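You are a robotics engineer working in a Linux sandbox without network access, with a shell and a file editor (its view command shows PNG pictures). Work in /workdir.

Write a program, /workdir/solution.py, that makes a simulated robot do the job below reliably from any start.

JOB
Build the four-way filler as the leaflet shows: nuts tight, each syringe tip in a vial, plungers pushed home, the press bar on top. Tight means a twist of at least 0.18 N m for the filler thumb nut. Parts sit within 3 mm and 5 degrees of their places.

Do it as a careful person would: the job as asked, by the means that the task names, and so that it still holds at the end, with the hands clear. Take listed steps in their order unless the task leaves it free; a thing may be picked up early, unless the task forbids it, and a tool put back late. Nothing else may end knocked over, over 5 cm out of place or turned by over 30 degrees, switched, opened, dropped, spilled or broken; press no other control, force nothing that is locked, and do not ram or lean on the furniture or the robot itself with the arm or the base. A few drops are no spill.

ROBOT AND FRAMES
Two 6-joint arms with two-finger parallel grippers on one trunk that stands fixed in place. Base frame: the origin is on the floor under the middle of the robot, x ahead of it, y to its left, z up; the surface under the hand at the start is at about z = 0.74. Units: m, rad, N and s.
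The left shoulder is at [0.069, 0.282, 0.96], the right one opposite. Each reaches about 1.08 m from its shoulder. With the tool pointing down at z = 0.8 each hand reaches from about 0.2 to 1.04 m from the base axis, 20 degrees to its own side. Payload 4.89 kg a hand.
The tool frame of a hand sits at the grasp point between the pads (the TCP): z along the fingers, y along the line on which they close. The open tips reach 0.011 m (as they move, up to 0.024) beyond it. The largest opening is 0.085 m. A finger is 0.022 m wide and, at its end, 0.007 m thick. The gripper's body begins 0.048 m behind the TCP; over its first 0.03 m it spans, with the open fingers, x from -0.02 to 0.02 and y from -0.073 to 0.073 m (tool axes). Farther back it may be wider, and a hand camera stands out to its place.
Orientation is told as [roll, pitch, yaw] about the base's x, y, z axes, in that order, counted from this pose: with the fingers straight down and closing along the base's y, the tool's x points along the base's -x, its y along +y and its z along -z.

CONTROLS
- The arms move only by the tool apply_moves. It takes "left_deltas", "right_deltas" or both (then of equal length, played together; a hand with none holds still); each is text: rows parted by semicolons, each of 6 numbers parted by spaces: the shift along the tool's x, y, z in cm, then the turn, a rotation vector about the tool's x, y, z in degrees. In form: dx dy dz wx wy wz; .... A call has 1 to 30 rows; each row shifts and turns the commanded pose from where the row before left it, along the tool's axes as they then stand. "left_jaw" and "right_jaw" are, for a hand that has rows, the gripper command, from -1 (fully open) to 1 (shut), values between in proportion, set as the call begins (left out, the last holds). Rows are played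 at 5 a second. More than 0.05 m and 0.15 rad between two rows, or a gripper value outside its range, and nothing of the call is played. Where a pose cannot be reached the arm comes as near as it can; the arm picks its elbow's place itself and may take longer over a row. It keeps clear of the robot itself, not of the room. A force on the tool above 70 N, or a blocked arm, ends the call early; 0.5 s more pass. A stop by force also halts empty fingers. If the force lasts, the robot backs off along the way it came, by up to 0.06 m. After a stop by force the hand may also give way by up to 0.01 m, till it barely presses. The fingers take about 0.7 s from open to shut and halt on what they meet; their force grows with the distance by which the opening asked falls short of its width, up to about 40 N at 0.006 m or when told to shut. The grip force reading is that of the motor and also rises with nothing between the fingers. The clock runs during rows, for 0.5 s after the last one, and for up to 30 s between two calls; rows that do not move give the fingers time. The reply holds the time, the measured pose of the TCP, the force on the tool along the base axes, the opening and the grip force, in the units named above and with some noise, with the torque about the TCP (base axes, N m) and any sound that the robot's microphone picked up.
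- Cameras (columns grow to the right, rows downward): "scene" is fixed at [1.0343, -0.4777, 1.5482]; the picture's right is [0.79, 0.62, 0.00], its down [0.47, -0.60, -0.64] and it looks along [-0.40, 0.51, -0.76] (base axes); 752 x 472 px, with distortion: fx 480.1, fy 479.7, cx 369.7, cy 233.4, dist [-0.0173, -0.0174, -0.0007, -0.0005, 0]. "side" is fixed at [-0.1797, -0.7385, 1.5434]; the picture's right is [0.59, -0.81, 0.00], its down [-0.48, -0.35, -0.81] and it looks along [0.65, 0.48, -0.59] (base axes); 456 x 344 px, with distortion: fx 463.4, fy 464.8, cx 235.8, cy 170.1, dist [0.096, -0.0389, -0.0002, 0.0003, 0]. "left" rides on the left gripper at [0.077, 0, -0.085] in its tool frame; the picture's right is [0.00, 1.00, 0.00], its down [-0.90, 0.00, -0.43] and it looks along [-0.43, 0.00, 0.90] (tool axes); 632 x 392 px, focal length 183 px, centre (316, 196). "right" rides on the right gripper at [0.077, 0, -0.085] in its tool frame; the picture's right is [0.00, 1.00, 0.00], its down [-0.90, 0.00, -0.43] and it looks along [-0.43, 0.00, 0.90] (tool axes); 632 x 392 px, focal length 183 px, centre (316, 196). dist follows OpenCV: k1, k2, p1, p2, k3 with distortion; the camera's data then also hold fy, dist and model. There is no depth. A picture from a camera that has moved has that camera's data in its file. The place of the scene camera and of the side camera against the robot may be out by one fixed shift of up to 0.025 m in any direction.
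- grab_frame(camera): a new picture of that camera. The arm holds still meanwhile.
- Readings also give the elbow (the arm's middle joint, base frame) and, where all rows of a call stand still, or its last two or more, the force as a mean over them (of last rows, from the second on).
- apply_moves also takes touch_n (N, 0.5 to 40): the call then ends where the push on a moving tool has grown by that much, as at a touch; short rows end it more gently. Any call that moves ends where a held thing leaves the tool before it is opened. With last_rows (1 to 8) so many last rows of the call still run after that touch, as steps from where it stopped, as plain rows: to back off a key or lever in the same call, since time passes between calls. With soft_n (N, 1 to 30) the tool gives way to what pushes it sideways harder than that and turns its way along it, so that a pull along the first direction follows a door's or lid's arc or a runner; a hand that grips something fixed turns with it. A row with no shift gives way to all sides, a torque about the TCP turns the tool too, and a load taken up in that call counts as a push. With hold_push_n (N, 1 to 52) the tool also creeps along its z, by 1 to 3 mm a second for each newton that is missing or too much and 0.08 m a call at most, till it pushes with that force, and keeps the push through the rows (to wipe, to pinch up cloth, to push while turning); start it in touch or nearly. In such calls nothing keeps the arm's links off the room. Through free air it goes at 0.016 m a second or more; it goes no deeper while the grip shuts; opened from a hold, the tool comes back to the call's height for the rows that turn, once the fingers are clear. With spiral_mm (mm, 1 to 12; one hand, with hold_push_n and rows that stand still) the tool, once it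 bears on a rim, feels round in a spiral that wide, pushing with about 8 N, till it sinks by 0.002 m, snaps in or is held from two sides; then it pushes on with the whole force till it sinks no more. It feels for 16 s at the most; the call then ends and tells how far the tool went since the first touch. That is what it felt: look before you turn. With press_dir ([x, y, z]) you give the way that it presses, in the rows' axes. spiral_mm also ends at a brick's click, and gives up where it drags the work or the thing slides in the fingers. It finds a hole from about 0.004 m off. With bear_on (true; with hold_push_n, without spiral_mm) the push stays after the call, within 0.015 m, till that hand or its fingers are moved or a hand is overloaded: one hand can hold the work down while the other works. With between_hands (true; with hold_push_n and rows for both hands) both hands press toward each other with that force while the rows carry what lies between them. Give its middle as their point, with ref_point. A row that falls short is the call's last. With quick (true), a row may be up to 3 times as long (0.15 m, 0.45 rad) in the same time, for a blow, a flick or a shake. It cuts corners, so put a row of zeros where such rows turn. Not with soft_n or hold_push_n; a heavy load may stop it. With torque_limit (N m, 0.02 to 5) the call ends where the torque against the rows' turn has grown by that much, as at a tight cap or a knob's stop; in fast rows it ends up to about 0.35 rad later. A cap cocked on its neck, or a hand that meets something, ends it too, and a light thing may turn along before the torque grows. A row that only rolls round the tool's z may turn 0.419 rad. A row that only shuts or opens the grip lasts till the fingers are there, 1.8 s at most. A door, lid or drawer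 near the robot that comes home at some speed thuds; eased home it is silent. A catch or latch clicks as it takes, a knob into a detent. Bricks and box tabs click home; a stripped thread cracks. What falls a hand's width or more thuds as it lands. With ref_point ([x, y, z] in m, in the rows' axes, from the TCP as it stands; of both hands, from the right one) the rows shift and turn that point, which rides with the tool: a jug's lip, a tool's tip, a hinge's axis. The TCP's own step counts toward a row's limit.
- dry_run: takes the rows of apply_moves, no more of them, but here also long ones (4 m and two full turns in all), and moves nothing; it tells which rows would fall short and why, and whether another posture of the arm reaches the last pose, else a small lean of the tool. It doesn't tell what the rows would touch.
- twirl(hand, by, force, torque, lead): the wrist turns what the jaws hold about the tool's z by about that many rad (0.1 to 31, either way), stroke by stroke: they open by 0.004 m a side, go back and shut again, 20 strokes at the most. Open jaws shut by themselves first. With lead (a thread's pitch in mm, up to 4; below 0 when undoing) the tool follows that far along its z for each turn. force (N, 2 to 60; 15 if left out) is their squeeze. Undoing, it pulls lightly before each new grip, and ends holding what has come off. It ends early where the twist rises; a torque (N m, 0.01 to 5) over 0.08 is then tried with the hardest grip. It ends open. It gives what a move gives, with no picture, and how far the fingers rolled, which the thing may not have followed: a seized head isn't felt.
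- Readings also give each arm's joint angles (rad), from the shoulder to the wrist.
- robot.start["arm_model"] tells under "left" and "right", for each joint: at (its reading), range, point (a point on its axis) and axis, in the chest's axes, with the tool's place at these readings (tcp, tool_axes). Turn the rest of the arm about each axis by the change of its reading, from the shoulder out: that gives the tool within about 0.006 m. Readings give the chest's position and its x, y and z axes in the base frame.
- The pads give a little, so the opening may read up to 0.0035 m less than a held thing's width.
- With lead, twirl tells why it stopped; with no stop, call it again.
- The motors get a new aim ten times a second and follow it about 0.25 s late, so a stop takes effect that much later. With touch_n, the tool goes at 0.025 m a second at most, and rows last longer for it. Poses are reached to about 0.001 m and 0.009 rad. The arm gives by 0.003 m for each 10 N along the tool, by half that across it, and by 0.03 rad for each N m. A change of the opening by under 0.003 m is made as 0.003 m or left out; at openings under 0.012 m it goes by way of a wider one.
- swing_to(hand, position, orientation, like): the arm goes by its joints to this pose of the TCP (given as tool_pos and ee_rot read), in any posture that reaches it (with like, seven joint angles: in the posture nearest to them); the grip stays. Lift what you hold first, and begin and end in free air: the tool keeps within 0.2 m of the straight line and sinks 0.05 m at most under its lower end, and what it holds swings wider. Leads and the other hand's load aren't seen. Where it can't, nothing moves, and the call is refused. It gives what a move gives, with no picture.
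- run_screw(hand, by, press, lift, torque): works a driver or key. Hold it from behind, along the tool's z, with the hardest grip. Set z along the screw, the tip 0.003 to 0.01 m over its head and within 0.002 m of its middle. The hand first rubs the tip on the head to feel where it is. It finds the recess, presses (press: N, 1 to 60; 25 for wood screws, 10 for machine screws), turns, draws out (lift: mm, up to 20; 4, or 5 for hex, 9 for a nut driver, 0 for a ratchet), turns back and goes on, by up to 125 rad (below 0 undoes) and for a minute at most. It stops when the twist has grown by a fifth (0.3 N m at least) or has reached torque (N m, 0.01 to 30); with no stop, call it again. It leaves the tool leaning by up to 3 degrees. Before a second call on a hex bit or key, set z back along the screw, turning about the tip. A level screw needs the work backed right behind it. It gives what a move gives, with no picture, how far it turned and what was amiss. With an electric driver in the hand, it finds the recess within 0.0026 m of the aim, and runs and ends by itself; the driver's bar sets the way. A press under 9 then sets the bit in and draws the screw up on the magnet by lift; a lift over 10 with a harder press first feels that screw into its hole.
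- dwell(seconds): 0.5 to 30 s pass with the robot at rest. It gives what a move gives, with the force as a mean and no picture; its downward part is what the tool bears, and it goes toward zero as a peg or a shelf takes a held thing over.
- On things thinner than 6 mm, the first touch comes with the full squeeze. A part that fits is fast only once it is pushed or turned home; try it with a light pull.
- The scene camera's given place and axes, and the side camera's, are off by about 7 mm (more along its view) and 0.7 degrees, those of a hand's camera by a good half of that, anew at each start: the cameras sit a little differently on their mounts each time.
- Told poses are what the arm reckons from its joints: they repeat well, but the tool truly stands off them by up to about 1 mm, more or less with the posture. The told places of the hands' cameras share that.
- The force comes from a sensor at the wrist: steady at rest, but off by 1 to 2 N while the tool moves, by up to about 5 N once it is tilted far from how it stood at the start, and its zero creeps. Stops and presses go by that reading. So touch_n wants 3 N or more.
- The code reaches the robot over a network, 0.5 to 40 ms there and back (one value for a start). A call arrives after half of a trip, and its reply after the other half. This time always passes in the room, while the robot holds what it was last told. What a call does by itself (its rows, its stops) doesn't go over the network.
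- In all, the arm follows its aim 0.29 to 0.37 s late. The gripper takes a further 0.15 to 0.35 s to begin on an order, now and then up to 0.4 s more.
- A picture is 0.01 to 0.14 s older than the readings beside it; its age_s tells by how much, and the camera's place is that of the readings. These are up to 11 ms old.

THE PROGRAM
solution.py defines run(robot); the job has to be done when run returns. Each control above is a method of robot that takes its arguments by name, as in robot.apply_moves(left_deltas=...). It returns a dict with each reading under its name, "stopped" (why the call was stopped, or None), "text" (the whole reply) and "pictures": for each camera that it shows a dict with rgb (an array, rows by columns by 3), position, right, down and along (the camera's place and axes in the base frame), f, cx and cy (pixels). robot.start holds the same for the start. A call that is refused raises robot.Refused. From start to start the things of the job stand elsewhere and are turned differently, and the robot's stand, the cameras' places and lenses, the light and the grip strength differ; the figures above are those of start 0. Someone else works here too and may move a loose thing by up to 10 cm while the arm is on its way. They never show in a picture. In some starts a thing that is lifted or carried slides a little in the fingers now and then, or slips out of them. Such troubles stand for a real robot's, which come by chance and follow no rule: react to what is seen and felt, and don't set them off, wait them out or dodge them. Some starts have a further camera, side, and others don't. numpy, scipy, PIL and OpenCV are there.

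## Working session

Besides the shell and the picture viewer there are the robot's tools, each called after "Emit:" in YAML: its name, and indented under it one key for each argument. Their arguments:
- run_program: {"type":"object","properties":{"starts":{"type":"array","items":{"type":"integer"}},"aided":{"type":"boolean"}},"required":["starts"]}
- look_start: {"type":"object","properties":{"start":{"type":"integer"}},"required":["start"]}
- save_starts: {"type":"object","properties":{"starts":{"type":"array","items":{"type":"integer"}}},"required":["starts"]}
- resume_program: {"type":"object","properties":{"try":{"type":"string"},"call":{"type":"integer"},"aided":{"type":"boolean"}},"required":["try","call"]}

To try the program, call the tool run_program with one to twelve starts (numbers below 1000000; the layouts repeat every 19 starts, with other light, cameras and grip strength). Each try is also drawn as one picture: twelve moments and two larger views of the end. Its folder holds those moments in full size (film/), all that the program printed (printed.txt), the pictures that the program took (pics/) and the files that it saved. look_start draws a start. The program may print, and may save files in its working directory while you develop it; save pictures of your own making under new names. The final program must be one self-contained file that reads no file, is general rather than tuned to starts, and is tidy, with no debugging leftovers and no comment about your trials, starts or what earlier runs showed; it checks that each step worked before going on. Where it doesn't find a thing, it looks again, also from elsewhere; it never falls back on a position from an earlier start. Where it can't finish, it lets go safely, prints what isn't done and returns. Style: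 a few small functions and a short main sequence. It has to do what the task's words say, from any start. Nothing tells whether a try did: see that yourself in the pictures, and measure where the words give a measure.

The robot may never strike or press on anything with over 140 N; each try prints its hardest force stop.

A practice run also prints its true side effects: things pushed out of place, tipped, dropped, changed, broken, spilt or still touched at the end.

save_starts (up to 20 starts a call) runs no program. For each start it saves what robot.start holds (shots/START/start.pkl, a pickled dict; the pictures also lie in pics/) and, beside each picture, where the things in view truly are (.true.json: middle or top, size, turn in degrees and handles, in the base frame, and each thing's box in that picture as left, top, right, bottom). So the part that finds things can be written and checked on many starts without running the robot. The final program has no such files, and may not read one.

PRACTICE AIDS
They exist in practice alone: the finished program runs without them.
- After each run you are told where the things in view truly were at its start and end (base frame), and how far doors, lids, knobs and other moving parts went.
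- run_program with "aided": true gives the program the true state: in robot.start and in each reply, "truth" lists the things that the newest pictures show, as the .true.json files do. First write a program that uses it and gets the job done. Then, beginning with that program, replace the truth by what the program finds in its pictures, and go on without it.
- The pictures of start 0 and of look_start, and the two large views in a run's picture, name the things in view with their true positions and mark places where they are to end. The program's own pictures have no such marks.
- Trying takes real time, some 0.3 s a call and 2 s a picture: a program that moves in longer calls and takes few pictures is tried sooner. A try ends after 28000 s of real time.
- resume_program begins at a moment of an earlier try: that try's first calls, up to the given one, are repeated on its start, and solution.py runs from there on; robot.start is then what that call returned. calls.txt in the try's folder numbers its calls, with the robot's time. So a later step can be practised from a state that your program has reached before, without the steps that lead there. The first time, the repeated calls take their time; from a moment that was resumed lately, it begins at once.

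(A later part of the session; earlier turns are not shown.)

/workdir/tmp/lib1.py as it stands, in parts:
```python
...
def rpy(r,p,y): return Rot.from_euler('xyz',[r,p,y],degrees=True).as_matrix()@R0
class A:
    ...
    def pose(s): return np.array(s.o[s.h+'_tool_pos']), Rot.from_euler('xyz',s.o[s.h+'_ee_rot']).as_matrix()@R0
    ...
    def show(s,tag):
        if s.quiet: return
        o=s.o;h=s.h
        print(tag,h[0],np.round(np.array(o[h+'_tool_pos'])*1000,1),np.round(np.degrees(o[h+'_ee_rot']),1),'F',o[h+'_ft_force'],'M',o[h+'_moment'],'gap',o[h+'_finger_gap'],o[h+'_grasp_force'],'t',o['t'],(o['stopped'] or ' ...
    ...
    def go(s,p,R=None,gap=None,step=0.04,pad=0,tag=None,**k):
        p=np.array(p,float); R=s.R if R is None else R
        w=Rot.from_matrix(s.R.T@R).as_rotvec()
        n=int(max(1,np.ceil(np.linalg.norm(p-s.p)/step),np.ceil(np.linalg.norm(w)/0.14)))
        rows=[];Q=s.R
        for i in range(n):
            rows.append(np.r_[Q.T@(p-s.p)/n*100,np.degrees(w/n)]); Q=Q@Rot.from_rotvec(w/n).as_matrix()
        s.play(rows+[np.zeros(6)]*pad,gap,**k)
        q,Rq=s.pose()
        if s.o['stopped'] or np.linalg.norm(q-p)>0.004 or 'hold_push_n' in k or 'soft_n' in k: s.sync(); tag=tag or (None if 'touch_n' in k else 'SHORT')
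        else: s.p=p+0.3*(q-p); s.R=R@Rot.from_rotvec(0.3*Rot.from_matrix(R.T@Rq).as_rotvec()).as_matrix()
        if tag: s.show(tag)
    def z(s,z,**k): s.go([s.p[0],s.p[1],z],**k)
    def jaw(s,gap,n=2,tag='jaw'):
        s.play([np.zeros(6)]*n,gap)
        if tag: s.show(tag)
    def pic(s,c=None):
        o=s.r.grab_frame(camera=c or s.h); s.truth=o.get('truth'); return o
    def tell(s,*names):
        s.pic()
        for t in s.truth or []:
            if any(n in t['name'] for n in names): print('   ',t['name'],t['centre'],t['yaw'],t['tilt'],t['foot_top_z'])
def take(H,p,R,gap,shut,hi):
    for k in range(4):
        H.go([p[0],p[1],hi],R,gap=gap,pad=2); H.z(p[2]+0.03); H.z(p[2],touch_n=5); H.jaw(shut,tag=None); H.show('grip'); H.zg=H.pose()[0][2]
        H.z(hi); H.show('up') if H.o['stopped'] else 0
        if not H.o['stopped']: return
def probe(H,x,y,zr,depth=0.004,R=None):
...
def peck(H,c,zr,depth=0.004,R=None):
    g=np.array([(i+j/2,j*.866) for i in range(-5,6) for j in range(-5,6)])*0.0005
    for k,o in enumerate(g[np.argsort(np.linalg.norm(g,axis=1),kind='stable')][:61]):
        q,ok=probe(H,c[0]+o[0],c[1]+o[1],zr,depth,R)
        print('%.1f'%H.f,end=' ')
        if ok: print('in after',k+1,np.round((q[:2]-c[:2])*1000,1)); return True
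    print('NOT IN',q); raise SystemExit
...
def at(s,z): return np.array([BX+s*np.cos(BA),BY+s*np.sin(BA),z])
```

Emit:
run_program:
  starts: [0,19]
  aided: true

```text
start 0: the program ran to its end; ended at 360 s after 286 calls; force stops 0; side effects: none; picture: runs/012_start0/film.png
truly, at the start (base frame, m): filler base middle [0.732, -0.034, 0.751], turned -92.0 degrees; filler upright middle [0.821, -0.266, 0.824], turned -102.0 degrees; filler upright middle [0.808, -0.328, 0.824], turned -102.0 degrees; syringe plate middle [0.603, -0.317, 0.76], turned -117.0 degrees; glass vial middle [0.65, 0.05, 0.773], turned 19.0 degrees; syringe barrel middle [0.764, 0.396, 0.789], turned -93.0 degrees; glass vial middle [0.58, 0.094, 0.773], turned -97.0 degrees; syringe barrel middle [0.762, 0.348, 0.789], turned -93.0 degrees; glass vial middle [0.912, 0.291, 0.773], turned -24.0 degrees; syringe barrel middle [0.759, 0.3, 0.789], turned -93.0 degrees; glass vial middle [0.954, 0.222, 0.773], turned 180.0 degrees; syringe barrel middle [0.756, 0.252, 0.789], turned -93.0 degrees; press bar middle [0.502, -0.324, 0.764], turned 42.0 degrees; filler thumb nut middle [0.503, 0.037, 0.748], turned 176.0 degrees; filler thumb nut middle [0.609, -0.016, 0.748], turned 121.0 degrees; filler plunger middle [0.661, 0.317, 0.791], turned -95.0 degrees
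truly, at the end (base frame, m): filler base middle [0.732, -0.034, 0.751], turned -92.0 degrees; filler upright middle [0.821, -0.266, 0.824], turned -102.0 degrees; filler upright middle [0.809, -0.328, 0.824], turned -102.0 degrees; syringe plate middle [0.603, -0.317, 0.76], turned -117.0 degrees; glass vial middle [0.65, 0.05, 0.773], turned 19.0 degrees; syringe barrel middle [0.764, 0.396, 0.789], turned -93.0 degrees; glass vial middle [0.58, 0.094, 0.773], turned -97.0 degrees; syringe barrel middle [0.762, 0.348, 0.789], turned -93.0 degrees; glass vial middle [0.912, 0.291, 0.773], turned -24.0 degrees; syringe barrel middle [0.759, 0.3, 0.789], turned -93.0 degrees; glass vial middle [0.954, 0.222, 0.773], turned 180.0 degrees; syringe barrel middle [0.756, 0.252, 0.789], turned -93.0 degrees; press bar middle [0.502, -0.324, 0.764], turned 42.0 degrees; filler thumb nut middle [0.503, 0.037, 0.748], turned 176.0 degrees; filler thumb nut middle [0.609, -0.016, 0.748], turned 121.0 degrees; filler plunger middle [0.661, 0.317, 0.791], turned -95.0 degrees
0 y -0.266 Fz -0.2 -0.2 -0.7 -0.9 -0.2 -0.3 -0.3 -0.7 -0.3 -0.4 0.2 -0.3 -0.5 -0.4 z 1.0 gap 0.012  back at 0.0
1 y -0.328 Fz -0.2 0.4 -0.6 -0.4 -1.2 0.2 -0.2 -0.7 -0.8 -0.9 -1.2 -0.7 -0.6 -0.7 z 1.0 gap 0.012  back at -0.2
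2 y -0.266 Fz -0.4 z 1.0 gap 0.012  back at 0.1
3 y -0.328 Fz -0.8 z 1.0 gap 0.012  back at 0.1
4 y -0.266 Fz -0.8 -0.9 -0.6 -0.6 -0.7 -0.7 -0.9 -0.7 -0.2 -1.5 -0.6 -1.0 -0.1 -0.9 z 1.0 gap 0.012  back at 0.1
5 y -0.328 Fz -0.3 -0.4 -0.3 -0.6 -0.8 -0.7 -1.2 -0.5 -0.6 -1.2 -0.7 -1.0 -0.5 -0.9 z 1.0 gap 0.012  back at 20.9
6 y -0.266 Fz 0.1 z 1.0 gap 0.012  back at 0.0
7 y -0.329 Fz -0.7 z 1.0 gap 0.012  back at 0.1
8 y -0.266 Fz 0.1 -0.2 -0.6 -0.6 -0.2 -0.2 -0.3 -0.3 -0.8 -0.5 -0.4 -0.8 -0.2 -0.8 z 1.0 gap 0.012  back at 0.0
9 y -0.329 Fz -0.7 -1.4 -0.5 -1.1 -1.5 -1.2 -0.2 -1.6 -0.6 -0.7 -0.4 -0.8 -0.8 -0.2 z 1.0 gap 0.012  back at 0.1
10 y -0.267 Fz -1.2 z 1.0 gap 0.012  back at 0.2
11 y -0.328 Fz -0.7 z 1.0 gap 0.012  back at 0.0
12 y -0.266 Fz -1.1 -0.2 -0.5 -0.4 -1.1 -1.4 -0.6 -0.4 -0.4 -1.1 -1.0 -0.5 -1.0 -1.0 z 1.0 gap 0.012  back at -0.1
13 y -0.328 Fz -0.6 -0.6 -1.2 -0.9 -0.3 -0.2 -0.2 -1.2 -0.6 -0.4 -0.4 -0.9 -0.3 -0.9 z 1.0 gap 0.012  back at 4.0

start 19: the program ran to its end; ended at 363 s after 286 calls; force stops 0; side effects: none; picture: runs/012_start19/film.png
truly, at the start (base frame, m): filler base middle [0.732, -0.034, 0.751], turned -92.0 degrees; filler upright middle [0.821, -0.266, 0.824], turned -102.0 degrees; filler upright middle [0.808, -0.328, 0.824], turned -102.0 degrees; syringe plate middle [0.603, -0.317, 0.76], turned -117.0 degrees; glass vial middle [0.65, 0.05, 0.773], turned 19.0 degrees; syringe barrel middle [0.764, 0.396, 0.789], turned -93.0 degrees; glass vial middle [0.58, 0.094, 0.773], turned -97.0 degrees; syringe barrel middle [0.762, 0.348, 0.789], turned -93.0 degrees; glass vial middle [0.912, 0.291, 0.773], turned -24.0 degrees; syringe barrel middle [0.759, 0.3, 0.789], turned -93.0 degrees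; glass vial middle [0.954, 0.222, 0.773], turned 180.0 degrees; syringe barrel middle [0.756, 0.252, 0.789], turned -93.0 degrees; press bar middle [0.502, -0.324, 0.764], turned 42.0 degrees; filler thumb nut middle [0.503, 0.037, 0.748], turned 176.0 degrees; filler thumb nut middle [0.609, -0.016, 0.748], turned 121.0 degrees; filler plunger middle [0.661, 0.317, 0.791], turned -95.0 degrees
truly, at the end (base frame, m): filler base middle [0.732, -0.034, 0.751], turned -92.0 degrees; filler upright middle [0.821, -0.266, 0.824], turned -102.0 degrees; filler upright middle [0.81, -0.328, 0.824], turned -101.0 degrees; syringe plate middle [0.603, -0.317, 0.76], turned -117.0 degrees; glass vial middle [0.65, 0.05, 0.773], turned 19.0 degrees; syringe barrel middle [0.764, 0.396, 0.789], turned -93.0 degrees; glass vial middle [0.58, 0.094, 0.773], turned -97.0 degrees; syringe barrel middle [0.762, 0.348, 0.789], turned -93.0 degrees; glass vial middle [0.912, 0.291, 0.773], turned -24.0 degrees; syringe barrel middle [0.759, 0.3, 0.789], turned -93.0 degrees; glass vial middle [0.954, 0.222, 0.773], turned 180.0 degrees; syringe barrel middle [0.756, 0.252, 0.789], turned -93.0 degrees; press bar middle [0.502, -0.324, 0.764], turned 42.0 degrees; filler thumb nut middle [0.503, 0.037, 0.748], turned 176.0 degrees; filler thumb nut middle [0.609, -0.016, 0.748], turned 121.0 degrees; filler plunger middle [0.661, 0.317, 0.791], turned -95.0 degrees
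0 y -0.266 Fz -1.1 -0.9 -1.1 -1.1 -0.8 -1.1 -0.9 -0.8 -1.4 -0.7 -1.1 -0.9 -0.9 -0.8 z 1.0 gap 0.012  back at 12.2
1 y -0.328 Fz -1.1 -0.8 -0.7 -0.7 -0.8 -1.1 -0.6 -1.1 -1.2 -1.4 -0.8 -0.8 -1.0 -0.4 z 1.0 gap 0.012  back at 0.0
2 y -0.266 Fz -1.3 z 1.0 gap 0.012  back at 0.1
3 y -0.328 Fz -0.8 z 1.0 gap 0.012  back at 0.0
4 y -0.266 Fz -1.4 -1.3 -0.9 -1.2 -0.9 -0.7 -0.8 -1.2 -1.4 -0.8 -1.5 -0.7 -1.0 -1.1 z 1.0 gap 0.012  back at -0.2
5 y -0.328 Fz -0.7 -1.1 -0.7 -1.1 -0.9 -0.6 -1.0 -1.3 -0.8 -0.9 -1.4 -1.3 -0.9 -0.5 z 1.0 gap 0.012  back at 20.5
6 y -0.266 Fz -0.9 z 1.0 gap 0.012  back at 0.1
7 y -0.328 Fz -0.6 z 1.0 gap 0.012  back at 0.0
8 y -0.266 Fz -0.8 -0.9 -1.2 -0.7 -0.8 -1.2 -1.1 -0.5 -1.2 -1.1 -1.1 -1.3 -1.0 -0.6 z 1.0 gap 0.012  back at 2.5
9 y -0.328 Fz -0.7 -0.6 -1.2 -1.5 -1.3 -1.1 -1.2 -1.1 -1.5 -1.2 -1.6 -0.8 -1.3 -1.4 z 1.0 gap 0.012  back at 21.2
10 y -0.266 Fz -0.9 z 1.0 gap 0.012  back at -0.1
11 y -0.328 Fz -1.3 z 1.0 gap 0.012  back at 0.0
12 y -0.266 Fz -0.8 -1.1 -1.0 -0.9 -1.3 -0.9 -0.7 -1.1 -1.2 -1.1 -0.7 -1.0 -1.3 -1.1 z 1.0 gap 0.012  back at 0.0
13 y -0.328 Fz -1.2 -1.1 -1.0 -0.8 -0.8 -0.7 -0.6 -0.5 -0.8 -1.1 -0.7 -0.9 -1.0 -0.8 z 1.0 gap 0.012  back at 0.2
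```

```bash
cd /workdir; python3 - <<'E'
s=open('tmp/lib1.py').read()
s=s.replace("H.z(hi); H.show('up') if H.o['stopped'] else 0\n","H.z(p[2]+0.03,step=0.01)\n        if not H.o['stopped']: H.z(hi,step=0.025)\n")
s=s.replace("H.show('grip');","print('grip',H.pose()[0],H.o[H.h+'_finger_gap']);").replace("tag=tag or 'SHORT'","tag=tag or (None if 'touch_n' in k else 'SHORT')")
open('tmp/lib1.py','w').write(s)
E
cat tmp/lib1.py > solution.py; cat >> solution.py <<'E'
def run(robot):
  try:
    L=A(robot,'left'); R=A(robot,'right')
    R.go([0.5,-0.45,1.05],rpy(0,0,0))
    for (x,y),s,pitch in (((0.650,0.050),0.06,0),((0.580,0.094),0.02,0),((0.912,0.291),-0.02,-20),((0.954,0.222),-0.06,-30)):
        take(L,[x,y,0.785],rpy(0,pitch,0),0.05,0.0,0.92); zr=L.zg+0.022
        L.go(at(s,0.92)); L.z(0.815)
        peck(L,at(s,0),zr,R=rpy(0,pitch,0)); L.z(0.78,touch_n=4,step=0.003)
        L.jaw(0.03,tag=None); L.z(0.92)
    L.go([0.5,0.4,1.05],rpy(0,0,0))
    for (x,y),s in (((0.821,-0.266),0.105),((0.808,-0.328),-0.105)):
        take(R,[x,y,0.875],rpy(0,0,-12),0.035,0,1.0); zr=R.zg+0.016
        R.go(at(s,1.0),rpy(0,0,-2.5)); R.z(0.902)
        peck(R,at(s,0),zr,R=rpy(0,0,-2.5)); R.z(0.86,touch_n=5,step=0.003,tag='home')
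        R.jaw(0.035,tag=None); R.z(1.0)
    take(R,[0.6028,-0.3175,0.776],rpy(0,0,63.2),0.06,0,0.97); zr=R.zg+0.147
    R.go(at(0,0.97),rpy(0,0,87.5)); R.z(0.935)
    peck(R,at(0,0),zr,depth=0.008,R=rpy(0,0,87.5))
    R.z(0.88,touch_n=4,step=0.003,tag='home')
    R.jaw(0.06,tag=None); R.z(0.98); R.tell('plate','upright')
    take(R,[0.609,-0.016,0.767],rpy(0,0,0),0.045,0,0.97)
    R.go(at(0.105,0.97)); R.z(0.94); R.pic(); R.z(0.90,touch_n=3,step=0.001,tag='onto'); R.tell('nut')
  except SystemExit: pass
E
```

```text
(no output)
```

Emit:
run_program:
  starts: [0]
  aided: true

```text
start 0: the program ran to its end; ended at 205 s after 118 calls; force stops 0; side effects: sy nut2 is still touched; picture: runs/013_start0/film.png
truly, at the start (base frame, m): filler base middle [0.732, -0.034, 0.751], turned -92.0 degrees; filler upright middle [0.821, -0.266, 0.824], turned -102.0 degrees; filler upright middle [0.808, -0.328, 0.824], turned -102.0 degrees; syringe plate middle [0.603, -0.317, 0.76], turned -117.0 degrees; glass vial middle [0.65, 0.05, 0.773], turned 19.0 degrees; syringe barrel middle [0.764, 0.396, 0.789], turned -93.0 degrees; glass vial middle [0.58, 0.094, 0.773], turned -97.0 degrees; syringe barrel middle [0.762, 0.348, 0.789], turned -93.0 degrees; glass vial middle [0.912, 0.291, 0.773], turned -24.0 degrees; syringe barrel middle [0.759, 0.3, 0.789], turned -93.0 degrees; glass vial middle [0.954, 0.222, 0.773], turned 180.0 degrees; syringe barrel middle [0.756, 0.252, 0.789], turned -93.0 degrees; press bar middle [0.502, -0.324, 0.764], turned 42.0 degrees; filler thumb nut middle [0.503, 0.037, 0.748], turned 176.0 degrees; filler thumb nut middle [0.609, -0.016, 0.748], turned 121.0 degrees; filler plunger middle [0.661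, 0.317, 0.791], turned -95.0 degrees
truly, at the end (base frame, m): filler base middle [0.732, -0.034, 0.751], turned -92.0 degrees; filler upright middle [0.821, -0.209, 0.746], turned 171.0 degrees; filler upright middle [0.735, 0.066, 0.825], turned -92.0 degrees; syringe plate middle [0.732, -0.036, 0.851], turned -92.0 degrees; glass vial middle [0.729, -0.094, 0.779], turned 20.0 degrees; syringe barrel middle [0.764, 0.396, 0.789], turned -93.0 degrees; glass vial middle [0.731, -0.054, 0.779], turned -99.0 degrees; syringe barrel middle [0.762, 0.348, 0.789], turned -93.0 degrees; glass vial middle [0.732, -0.014, 0.779], turned -26.0 degrees; syringe barrel middle [0.759, 0.3, 0.789], turned -93.0 degrees; glass vial middle [0.734, 0.026, 0.779], turned 179.0 degrees; syringe barrel middle [0.756, 0.252, 0.789], turned -93.0 degrees; press bar middle [0.502, -0.324, 0.764], turned 42.0 degrees; filler thumb nut middle [0.503, 0.037, 0.748], turned 176.0 degrees; filler thumb nut middle [0.727, -0.139, 0.881], turned 121.0 degrees; filler plunger middle [0.661, 0.317, 0.791], turned -95.0 degrees
grip [0.6502 0.0499 0.7849] 0.0184
-4.4 in after 1 [-0.1 -0.3]
grip [0.5798 0.0945 0.7848] 0.0184
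-3.8 in after 1 [-0.6  0.4]
grip [0.9121 0.2915 0.7853] 0.0184
-3.6 in after 1 [0.  0.6]
grip [0.9541 0.2213 0.7856] 0.0176
-4.7 in after 1 [0.7 0.3]
grip [ 0.8205 -0.2653  0.8746] 0.012
SHORT r [ 726.8 -138.5 1000.5] [-0.1  0.  -2.5] F [0.6, 0.7, 0.3] M [-0.09, 0.07, -0.01] gap 0.0 28.5 t 109.5 stopped in row 4 (right hand): the held thing left the tool; the commanded pose is now the ['heard: thud']
-4.4 in after 1 [-0.1 -0.5]
home r [ 727.3 -139.1  860.7] [-0.1  0.1 -2.6] F [0.2, -0.1, 0.3] M [0.03, 0.02, 0.01] gap 0.0 28.4 t 117.5  
grip [ 0.8088 -0.3276  0.875 ] 0.012
-3.4 in after 1 [ 0.3 -0.2]
home r [736.   70.7 874.9] [ 0.2 -0.2 -2.5] F [0.2, 0.6, 1.0] M [-0.19, -0.06, 0.01] gap 0.012 39.9 t 142.7 stopped in row 8 (right hand): the force on the tool changed by as much as was asked; the  
grip [ 0.6014 -0.3169  0.7762] 0.044
SHORT r [ 601.8 -316.3  806.8] [ 0.2  0.3 63. ] F [0.7, 0.7, -0.4] M [-0.09, 0.09, -0.02] gap 0.0332 0.7 t 156.3 stopped in row 3 (right hand): the held thing left the tool; the commanded pose is now the 
grip [ 0.6026 -0.3177  0.7758] 0.044
-7.8 in after 1 [0.1 0. ]
home r [731.7 -33.7 900.1] [ 0.1 -0.1 87.5] F [1.0, -0.2, -0.3] M [0.03, 0.13, -0.01] gap 0.044 40.0 t 178.0 stopped in row 8 (right hand): the force on the tool changed by as much as was asked; the  
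    filler upright [0.821, -0.209, 0.746] 171.0 90 [0.74, 0.752]
    filler upright [0.735, 0.066, 0.825] -92.0 4 [0.746, 0.903]
    syringe plate [0.732, -0.036, 0.851] -92.0 20 [0.806, 0.896]
grip [ 0.609  -0.0166  0.7669] 0.026
onto r [ 727.5 -138.7  899.6] [-0.4 -0.2  0.2] F [1.0, 0.1, -0.5] M [-0.01, 0.14, 0.0] gap 0.026 40.2 t 204.6  
    filler thumb nut [0.503, 0.037, 0.748] 176.0 0 [0.74, 0.756]
    filler thumb nut [0.727, -0.139, 0.881] 121.0 0 [0.873, 0.889]
```

```bash
cd /workdir; D=$(ls -d runs/* | tail -1); echo $D; tail -1 $D/calls.txt
```

```text
runs/013_start0
118 204.6 s grab_frame
```

```bash
cd /workdir
cat tmp/lib1.py > solution.py; cat >> solution.py <<'E'
def run(robot):
    L=A(robot,'left'); R=A(robot,'right'); L.quiet=R.quiet=True
    T=robot.start['truth']; jobs=[]
    for t in T:
        n=t['name'].split()[-1]; x,y,z=t['centre']; a=t['yaw']
        if t['tilt']>3: continue
        if n=='vial': jobs.append((n,x,y,0.785,0,0.04))
        if n=='nut': jobs.append((n,x,y,0.767,0,0.045))
        if n=='upright': jobs.append((n,x,y,0.875,a+90,0.035))
        if n=='barrel': jobs.append((n,x,y,0.843,a+90,0.032))
        if n=='plate': jobs.append((n,x,y,0.776,a,0.06))
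        if n=='bar': jobs.append((n,x,y,t['foot_top_z'][0]+0.026,a,0.05))
        if n=='plunger':
            for k in range(4): jobs.append((n,x+k*0.048*np.cos(np.radians(a)),y+k*0.048*np.sin(np.radians(a)),0.843,a+90,0.032))
    out=[]
    L.go([0.45,0.5,1.05],rpy(0,0,0)); R.go([0.45,-0.5,1.05],rpy(0,0,0)); prev=None
    for n,x,y,z,a,gap in sorted(jobs,key=lambda j:j[2]):
        H=L if y>-0.02 else R
        if np.hypot(x-0.06,abs(y)-0.42)>0.86 or x>0.88: continue
        if prev and prev is not H: prev.go([0.45,-0.5,1.05],rpy(0,0,0))
        prev=H; Q=rpy(0,0,(a+90)%180-90); s=n+':'
        for rep in range(2):
            H.go([x,y,0.98],Q,gap=gap); H.z(z+0.03); H.z(z,step=0.01); H.jaw(0,tag=None); z0=H.pose()[0][2]; g=H.o[H.h+'_finger_gap']
            if rep==0: s+='(%.1f)'%(g*1000)
            lost=None
            for tag,p,st in (('lift1',[x,y,z+0.04],0.01),('lift2',[x,y,0.98],0.025),('carry',[x-0.12,y*0.6,0.98],0.03),('carry2',[x,y,0.98],0.03),('down',[x,y,z+0.05],0.03)):
                H.go(p,Q,step=st)
                if H.o['stopped']: lost=tag; break
            if lost:
                s+=' LOST@%s t%d %s'%(lost,H.o['t'],'thud' if 'thud' in H.o['text'] else ''); H.z(0.98); H.pic()
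                c=min((t for t in H.truth if n in t['name']),key=lambda t:np.hypot(t['centre'][0]-x,t['centre'][1]-y),default=None)
                if n!='plunger' and c and np.hypot(c['centre'][0]-x,c['centre'][1]-y)<0.003 and c['tilt']<3: continue
                s+=str(c and (c['centre'],c['tilt'])); break
            H.z(z-0.004,touch_n=4,step=0.003); d=(H.pose()[0][2]-z0)*1000; s+=' %.0f'%d
            H.jaw(gap,tag=None); H.z(0.98)
            if d>10: break
        out.append(s)
    print(' | '.join(out))
E
```

```text
(no output)
```

Emit:
run_program:
  starts: [0,7,14,18,15,3]
  aided: true

```text
start 0: the program ran to its end; ended at 605 s after 339 calls; force stops 0; side effects: none; picture: runs/014_start0/film.png
truly, at the start (base frame, m): filler base middle [0.732, -0.034, 0.751], turned -92.0 degrees; filler upright middle [0.821, -0.266, 0.824], turned -102.0 degrees; filler upright middle [0.808, -0.328, 0.824], turned -102.0 degrees; syringe plate middle [0.603, -0.317, 0.76], turned -117.0 degrees; glass vial middle [0.65, 0.05, 0.773], turned 19.0 degrees; syringe barrel middle [0.764, 0.396, 0.789], turned -93.0 degrees; glass vial middle [0.58, 0.094, 0.773], turned -97.0 degrees; syringe barrel middle [0.762, 0.348, 0.789], turned -93.0 degrees; glass vial middle [0.912, 0.291, 0.773], turned -24.0 degrees; syringe barrel middle [0.759, 0.3, 0.789], turned -93.0 degrees; glass vial middle [0.954, 0.222, 0.773], turned 180.0 degrees; syringe barrel middle [0.756, 0.252, 0.789], turned -93.0 degrees; press bar middle [0.502, -0.324, 0.764], turned 42.0 degrees; filler thumb nut middle [0.503, 0.037, 0.748], turned 176.0 degrees; filler thumb nut middle [0.609, -0.016, 0.748], turned 121.0 degrees; filler plunger middle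 [0.661, 0.317, 0.791], turned -95.0 degrees
truly, at the end (base frame, m): filler base middle [0.732, -0.034, 0.751], turned -92.0 degrees; filler upright middle [0.822, -0.266, 0.824], turned -102.0 degrees; filler upright middle [0.718, -0.356, 0.746], turned -25.0 degrees; syringe plate middle [0.603, -0.317, 0.76], turned -117.0 degrees; glass vial middle [0.65, 0.05, 0.773], turned 19.0 degrees; syringe barrel middle [0.765, 0.397, 0.789], turned -75.0 degrees; glass vial middle [0.581, 0.093, 0.773], turned -97.0 degrees; syringe barrel middle [0.762, 0.347, 0.789], turned -93.0 degrees; glass vial middle [0.912, 0.291, 0.773], turned -24.0 degrees; syringe barrel middle [0.759, 0.3, 0.789], turned -92.0 degrees; glass vial middle [0.954, 0.222, 0.773], turned 180.0 degrees; syringe barrel middle [0.709, 0.239, 0.784], turned 51.0 degrees; press bar middle [0.502, -0.324, 0.764], turned 42.0 degrees; filler thumb nut middle [0.504, 0.037, 0.748], turned 176.0 degrees; filler thumb nut middle [0.543, 0.04, 0.748], turned 112.0 degrees; filler plunger middle [0.661, 0.316, 0.791], turned -95.0 degrees
upright:(12.0) -0 22 | plate:(44.0) 0 2 | upright:(12.0) -0 -0 | nut:(26.0) 0 -3 | nut:(26.0) 0 -0 | vial:(18.4) -0 0 | vial:(18.4) -0 -0 | plunger:(17.2) 24 | plunger:(17.2) 23 | barrel:(20.8) -0 -3 | plunger:(17.2) -0 -0 | barrel:(20.8) 0 0 | plunger:(17.2) -0 24 | barrel:(20.8) 0 0 | barrel:(20.8) -2 -0

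start 7: the program ran to its end; ended at 755 s after 411 calls; force stops 0; side effects: none; picture: runs/014_start7/film.png
truly, at the start (base frame, m): filler base middle [0.764, -0.061, 0.751], turned -86.0 degrees; filler upright middle [0.805, -0.311, 0.824], turned -86.0 degrees; filler upright middle [0.809, -0.375, 0.824], turned -86.0 degrees; syringe plate middle [0.675, -0.361, 0.76], turned -70.0 degrees; glass vial middle [0.895, 0.357, 0.773], turned -166.0 degrees; syringe barrel middle [0.756, 0.337, 0.789], turned -76.0 degrees; glass vial middle [0.603, 0.016, 0.773], turned 72.0 degrees; syringe barrel middle [0.768, 0.29, 0.789], turned -76.0 degrees; glass vial middle [0.775, 0.138, 0.773], turned -50.0 degrees; syringe barrel middle [0.779, 0.244, 0.789], turned -76.0 degrees; glass vial middle [0.617, 0.083, 0.773], turned 14.0 degrees; syringe barrel middle [0.791, 0.197, 0.789], turned -76.0 degrees; press bar middle [0.588, -0.359, 0.765], turned -85.0 degrees; filler thumb nut middle [0.495, -0.178, 0.748], turned 120.0 degrees; filler thumb nut middle [0.849, -0.229, 0.748], turned 127.0 degrees; filler plunger middle [0.683, 0.347, 0.791], turned -91.0 degrees
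truly, at the end (base frame, m): filler base middle [0.764, -0.061, 0.751], turned -86.0 degrees; filler upright middle [0.806, -0.311, 0.824], turned -86.0 degrees; filler upright middle [0.811, -0.375, 0.824], turned -86.0 degrees; syringe plate middle [0.676, -0.361, 0.76], turned -70.0 degrees; glass vial middle [0.895, 0.357, 0.773], turned -166.0 degrees; syringe barrel middle [0.756, 0.339, 0.789], turned -72.0 degrees; glass vial middle [0.604, 0.016, 0.773], turned 71.0 degrees; syringe barrel middle [0.769, 0.293, 0.789], turned -76.0 degrees; glass vial middle [0.774, 0.138, 0.773], turned -50.0 degrees; syringe barrel middle [0.781, 0.247, 0.789], turned -78.0 degrees; glass vial middle [0.616, 0.082, 0.773], turned 15.0 degrees; syringe barrel middle [0.791, 0.199, 0.789], turned -89.0 degrees; press bar middle [0.588, -0.36, 0.765], turned -85.0 degrees; filler thumb nut middle [0.496, -0.178, 0.748], turned 119.0 degrees; filler thumb nut middle [0.85, -0.229, 0.748], turned 129.0 degrees; filler plunger middle [0.684, 0.347, 0.791], turned -91.0 degrees
upright:(11.9) -0 -0 | plate:(43.9) 0 0 | bar:(30.0) 0 -0 | upright:(11.9) -0 0 | nut:(25.7) -0 -0 | nut:(26.1) -0 -0 | vial:(17.5) 0 0 | vial:(18.5) 0 -0 | vial:(18.5) -0 0 | barrel:(20.5) -2 -0 | plunger:(17.2) -0 24 | barrel:(20.8) -0 -0 | plunger:(17.2) -0 -0 | barrel:(20.8) 0 0 | plunger:(17.2) -0 0 | barrel:(20.8) -0 0 | plunger:(17.2) 0 24

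start 14: the program ran to its end; ended at 682 s after 387 calls; force stops 0; side effects: none; picture: runs/014_start14/film.png
truly, at the start (base frame, m): filler base middle [0.701, -0.189, 0.751], turned -93.0 degrees; filler upright middle [0.772, -0.414, 0.824], turned -74.0 degrees; filler upright middle [0.789, -0.476, 0.824], turned -74.0 degrees; syringe plate middle [0.654, -0.517, 0.76], turned -102.0 degrees; glass vial middle [0.674, 0.297, 0.773], turned 3.0 degrees; syringe barrel middle [0.799, 0.257, 0.789], turned -91.0 degrees; glass vial middle [0.787, -0.031, 0.773], turned -61.0 degrees; syringe barrel middle [0.798, 0.209, 0.789], turned -91.0 degrees; glass vial middle [0.499, 0.0, 0.773], turned 25.0 degrees; syringe barrel middle [0.797, 0.161, 0.789], turned -91.0 degrees; glass vial middle [0.505, -0.061, 0.773], turned 42.0 degrees; syringe barrel middle [0.796, 0.113, 0.789], turned -91.0 degrees; press bar middle [0.527, -0.524, 0.749], turned 82.0 degrees; filler thumb nut middle [0.559, -0.007, 0.748], turned -127.0 degrees; filler thumb nut middle [0.818, -0.225, 0.748], turned -24.0 degrees; filler plunger middle [0.664, 0.172, 0.791], turned -97.0 degrees
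truly, at the end (base frame, m): filler base middle [0.701, -0.189, 0.751], turned -93.0 degrees; filler upright middle [0.811, -0.497, 0.825], turned -73.0 degrees; filler upright middle [0.767, -0.393, 0.746], turned 105.0 degrees; syringe plate middle [0.655, -0.517, 0.76], turned -102.0 degrees; glass vial middle [0.674, 0.297, 0.773], turned 2.0 degrees; syringe barrel middle [0.798, 0.256, 0.789], turned -91.0 degrees; glass vial middle [0.786, -0.031, 0.773], turned -61.0 degrees; syringe barrel middle [0.798, 0.208, 0.789], turned -91.0 degrees; glass vial middle [0.5, 0.0, 0.773], turned 31.0 degrees; syringe barrel middle [0.797, 0.159, 0.789], turned -92.0 degrees; glass vial middle [0.504, -0.061, 0.773], turned 41.0 degrees; syringe barrel middle [0.797, 0.113, 0.789], turned -91.0 degrees; press bar middle [0.527, -0.523, 0.749], turned 82.0 degrees; filler thumb nut middle [0.559, -0.007, 0.748], turned -127.0 degrees; filler thumb nut middle [0.818, -0.225, 0.748], turned -22.0 degrees; filler plunger middle [0.664, 0.173, 0.791], turned -98.0 degrees
bar:(29.9) 1 1 | plate:(43.9) 7 0 | upright:(11.9) 25 | upright:(0.0) -3 -5 | nut:(25.5) -0 0 | vial:(18.0) 0 0 | vial:(18.4) 0 0 | nut:(25.5) -0 0 | vial:(18.4) -0 -0 | plunger:(17.3) 22 | plunger:(17.3) 0 24 | barrel:(20.7) -0 0 | plunger:(17.3) 24 | barrel:(20.7) -0 -0 | plunger:(17.3) 24 | barrel:(20.7) -0 0 | barrel:(20.7) -0 0 | vial:(17.7) 0 0

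start 18: the program ran to its end; ended at 756 s after 423 calls; force stops 0; side effects: none; picture: runs/014_start18/film.png
truly, at the start (base frame, m): filler base middle [0.702, -0.072, 0.751], turned -93.0 degrees; filler upright middle [0.82, -0.311, 0.824], turned -79.0 degrees; filler upright middle [0.833, -0.374, 0.824], turned -79.0 degrees; syringe plate middle [0.609, -0.361, 0.76], turned -70.0 degrees; glass vial middle [0.587, -0.017, 0.773], turned -140.0 degrees; syringe barrel middle [0.787, 0.354, 0.789], turned -101.0 degrees; glass vial middle [0.627, 0.372, 0.773], turned 161.0 degrees; syringe barrel middle [0.778, 0.307, 0.789], turned -101.0 degrees; glass vial middle [0.592, 0.022, 0.773], turned -165.0 degrees; syringe barrel middle [0.769, 0.26, 0.789], turned -101.0 degrees; glass vial middle [0.489, -0.191, 0.773], turned 160.0 degrees; syringe barrel middle [0.759, 0.213, 0.789], turned -101.0 degrees; press bar middle [0.544, -0.418, 0.765], turned 118.0 degrees; filler thumb nut middle [0.722, 0.116, 0.748], turned -7.0 degrees; filler thumb nut middle [0.475, 0.101, 0.748], turned 66.0 degrees; filler plunger middle [0.668, 0.314, 0.791], turned -84.0 degrees
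truly, at the end (base frame, m): filler base middle [0.702, -0.072, 0.751], turned -93.0 degrees; filler upright middle [0.854, -0.381, 0.824], turned -79.0 degrees; filler upright middle [0.831, -0.372, 0.846], turned -79.0 degrees; syringe plate middle [0.609, -0.361, 0.76], turned -70.0 degrees; glass vial middle [0.586, -0.018, 0.773], turned -144.0 degrees; syringe barrel middle [0.788, 0.354, 0.789], turned -101.0 degrees; glass vial middle [0.628, 0.372, 0.773], turned 162.0 degrees; syringe barrel middle [0.779, 0.307, 0.789], turned -101.0 degrees; glass vial middle [0.591, 0.022, 0.773], turned -165.0 degrees; syringe barrel middle [0.768, 0.262, 0.789], turned -101.0 degrees; glass vial middle [0.489, -0.19, 0.773], turned 160.0 degrees; syringe barrel middle [0.76, 0.214, 0.789], turned -101.0 degrees; press bar middle [0.545, -0.42, 0.765], turned 117.0 degrees; filler thumb nut middle [0.721, 0.116, 0.748], turned -7.0 degrees; filler thumb nut middle [0.477, 0.101, 0.748], turned 66.0 degrees; filler plunger middle [0.669, 0.315, 0.791], turned -83.0 degrees
bar:(30.0) 0 0 | upright:(12.0) 25 | plate:(44.0) -0 0 | upright:(0.0) -4 -4 | vial:(18.4) 0 -0 | vial:(18.0) 0 0 | vial:(18.4) 0 0 | nut:(25.6) -0 -0 | nut:(25.6) 0 -0 | plunger:(17.2) -0 0 | barrel:(20.8) 0 -0 | plunger:(17.2) 0 -0 | barrel:(20.8) -0 -0 | plunger:(17.2) 0 -0 | barrel:(20.8) -0 -0 | plunger:(17.2) -0 -0 | barrel:(20.8) -0 0 | vial:(18.4) -0 0

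start 15: the program ran to its end; ended at 754 s after 411 calls; force stops 0; side effects: none; picture: runs/014_start15/film.png
truly, at the start (base frame, m): filler base middle [0.744, -0.082, 0.751], turned 85.0 degrees; filler upright middle [0.848, -0.329, 0.824], turned -103.0 degrees; filler upright middle [0.834, -0.392, 0.824], turned -103.0 degrees; syringe plate middle [0.736, -0.384, 0.76], turned -92.0 degrees; glass vial middle [0.913, 0.332, 0.773], turned 11.0 degrees; syringe barrel middle [0.811, 0.307, 0.789], turned -92.0 degrees; glass vial middle [0.528, 0.201, 0.773], turned 123.0 degrees; syringe barrel middle [0.809, 0.259, 0.789], turned -92.0 degrees; glass vial middle [0.597, 0.059, 0.773], turned 149.0 degrees; syringe barrel middle [0.808, 0.211, 0.789], turned -92.0 degrees; glass vial middle [0.727, 0.092, 0.773], turned 155.0 degrees; syringe barrel middle [0.806, 0.163, 0.789], turned -92.0 degrees; press bar middle [0.596, -0.216, 0.749], turned 130.0 degrees; filler thumb nut middle [0.82, 0.095, 0.748], turned -156.0 degrees; filler thumb nut middle [0.847, -0.103, 0.748], turned 101.0 degrees; filler plunger middle [0.709, 0.315, 0.791], turned -77.0 degrees
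truly, at the end (base frame, m): filler base middle [0.744, -0.082, 0.751], turned 85.0 degrees; filler upright middle [0.848, -0.328, 0.824], turned -103.0 degrees; filler upright middle [0.834, -0.391, 0.824], turned -103.0 degrees; syringe plate middle [0.735, -0.386, 0.76], turned -92.0 degrees; glass vial middle [0.913, 0.332, 0.773], turned 11.0 degrees; syringe barrel middle [0.81, 0.307, 0.789], turned -92.0 degrees; glass vial middle [0.527, 0.201, 0.773], turned 123.0 degrees; syringe barrel middle [0.809, 0.258, 0.789], turned -93.0 degrees; glass vial middle [0.596, 0.059, 0.773], turned 147.0 degrees; syringe barrel middle [0.807, 0.21, 0.789], turned -93.0 degrees; glass vial middle [0.727, 0.092, 0.773], turned 154.0 degrees; syringe barrel middle [0.804, 0.164, 0.789], turned -92.0 degrees; press bar middle [0.598, -0.217, 0.749], turned 131.0 degrees; filler thumb nut middle [0.758, 0.083, 0.748], turned -159.0 degrees; filler thumb nut middle [0.847, -0.101, 0.748], turned 102.0 degrees; filler plunger middle [0.708, 0.315, 0.791], turned -78.0 degrees
upright:(12.2) 0 0 | plate:(44.2) 0 0 | upright:(12.2) -0 -0 | bar:(30.1) 0 -0 | nut:(25.3) 0 -0 | vial:(17.9) 0 0 | vial:(18.2) 0 0 | nut:(0.0) -2 -3 | barrel:(20.8) -0 0 | plunger:(17.3) -0 24 | vial:(18.2) 0 0 | barrel:(20.8) 0 0 | plunger:(17.3) -0 -0 | barrel:(20.8) -0 -0 | plunger:(17.3) 0 -0 | barrel:(20.8) -0 -0 | plunger:(17.3) -0 24

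start 3: the program ran to its end; ended at 742 s after 411 calls; force stops 0; side effects: none; picture: runs/014_start3/film.png
truly, at the start (base frame, m): filler base middle [0.658, -0.118, 0.751], turned 85.0 degrees; filler upright middle [0.705, -0.39, 0.824], turned -93.0 degrees; filler upright middle [0.702, -0.454, 0.824], turned -93.0 degrees; syringe plate middle [0.594, -0.422, 0.76], turned -100.0 degrees; glass vial middle [0.516, 0.319, 0.773], turned 101.0 degrees; syringe barrel middle [0.706, 0.28, 0.789], turned -84.0 degrees; glass vial middle [0.559, 0.059, 0.773], turned -147.0 degrees; syringe barrel middle [0.711, 0.232, 0.789], turned -84.0 degrees; glass vial middle [0.757, 0.072, 0.773], turned 96.0 degrees; syringe barrel middle [0.716, 0.184, 0.789], turned -84.0 degrees; glass vial middle [0.476, -0.061, 0.773], turned -55.0 degrees; syringe barrel middle [0.722, 0.137, 0.789], turned -84.0 degrees; press bar middle [0.447, -0.433, 0.749], turned -117.0 degrees; filler thumb nut middle [0.538, 0.0, 0.748], turned 73.0 degrees; filler thumb nut middle [0.482, -0.283, 0.748], turned 167.0 degrees; filler plunger middle [0.634, 0.307, 0.791], turned -95.0 degrees
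truly, at the end (base frame, m): filler base middle [0.658, -0.118, 0.751], turned 85.0 degrees; filler upright middle [0.705, -0.391, 0.824], turned -93.0 degrees; filler upright middle [0.702, -0.454, 0.824], turned -93.0 degrees; syringe plate middle [0.594, -0.421, 0.76], turned -101.0 degrees; glass vial middle [0.517, 0.318, 0.773], turned 102.0 degrees; syringe barrel middle [0.705, 0.279, 0.789], turned -84.0 degrees; glass vial middle [0.558, 0.059, 0.773], turned -146.0 degrees; syringe barrel middle [0.711, 0.233, 0.789], turned -83.0 degrees; glass vial middle [0.757, 0.072, 0.773], turned 97.0 degrees; syringe barrel middle [0.717, 0.185, 0.789], turned -84.0 degrees; glass vial middle [0.477, -0.062, 0.773], turned -55.0 degrees; syringe barrel middle [0.721, 0.135, 0.789], turned -84.0 degrees; press bar middle [0.448, -0.431, 0.749], turned -117.0 degrees; filler thumb nut middle [0.538, -0.001, 0.748], turned 74.0 degrees; filler thumb nut middle [0.434, -0.24, 0.748], turned 161.0 degrees; filler plunger middle [0.635, 0.307, 0.791], turned -95.0 degrees
upright:(11.9) 21 | bar:(30.1) -0 0 | plate:(44.1) 0 0 | upright:(11.9) 21 | nut:(25.2) -0 -3 | vial:(18.5) -0 0 | nut:(25.2) 0 0 | vial:(17.5) -0 0 | vial:(18.5) -0 0 | barrel:(20.6) -0 0 | plunger:(17.1) -0 0 | barrel:(20.6) -0 0 | plunger:(17.1) 0 0 | barrel:(20.6) -0 0 | plunger:(17.1) 0 0 | barrel:(20.6) -0 0 | plunger:(17.1) -0 0 | vial:(17.8) 0 0
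```

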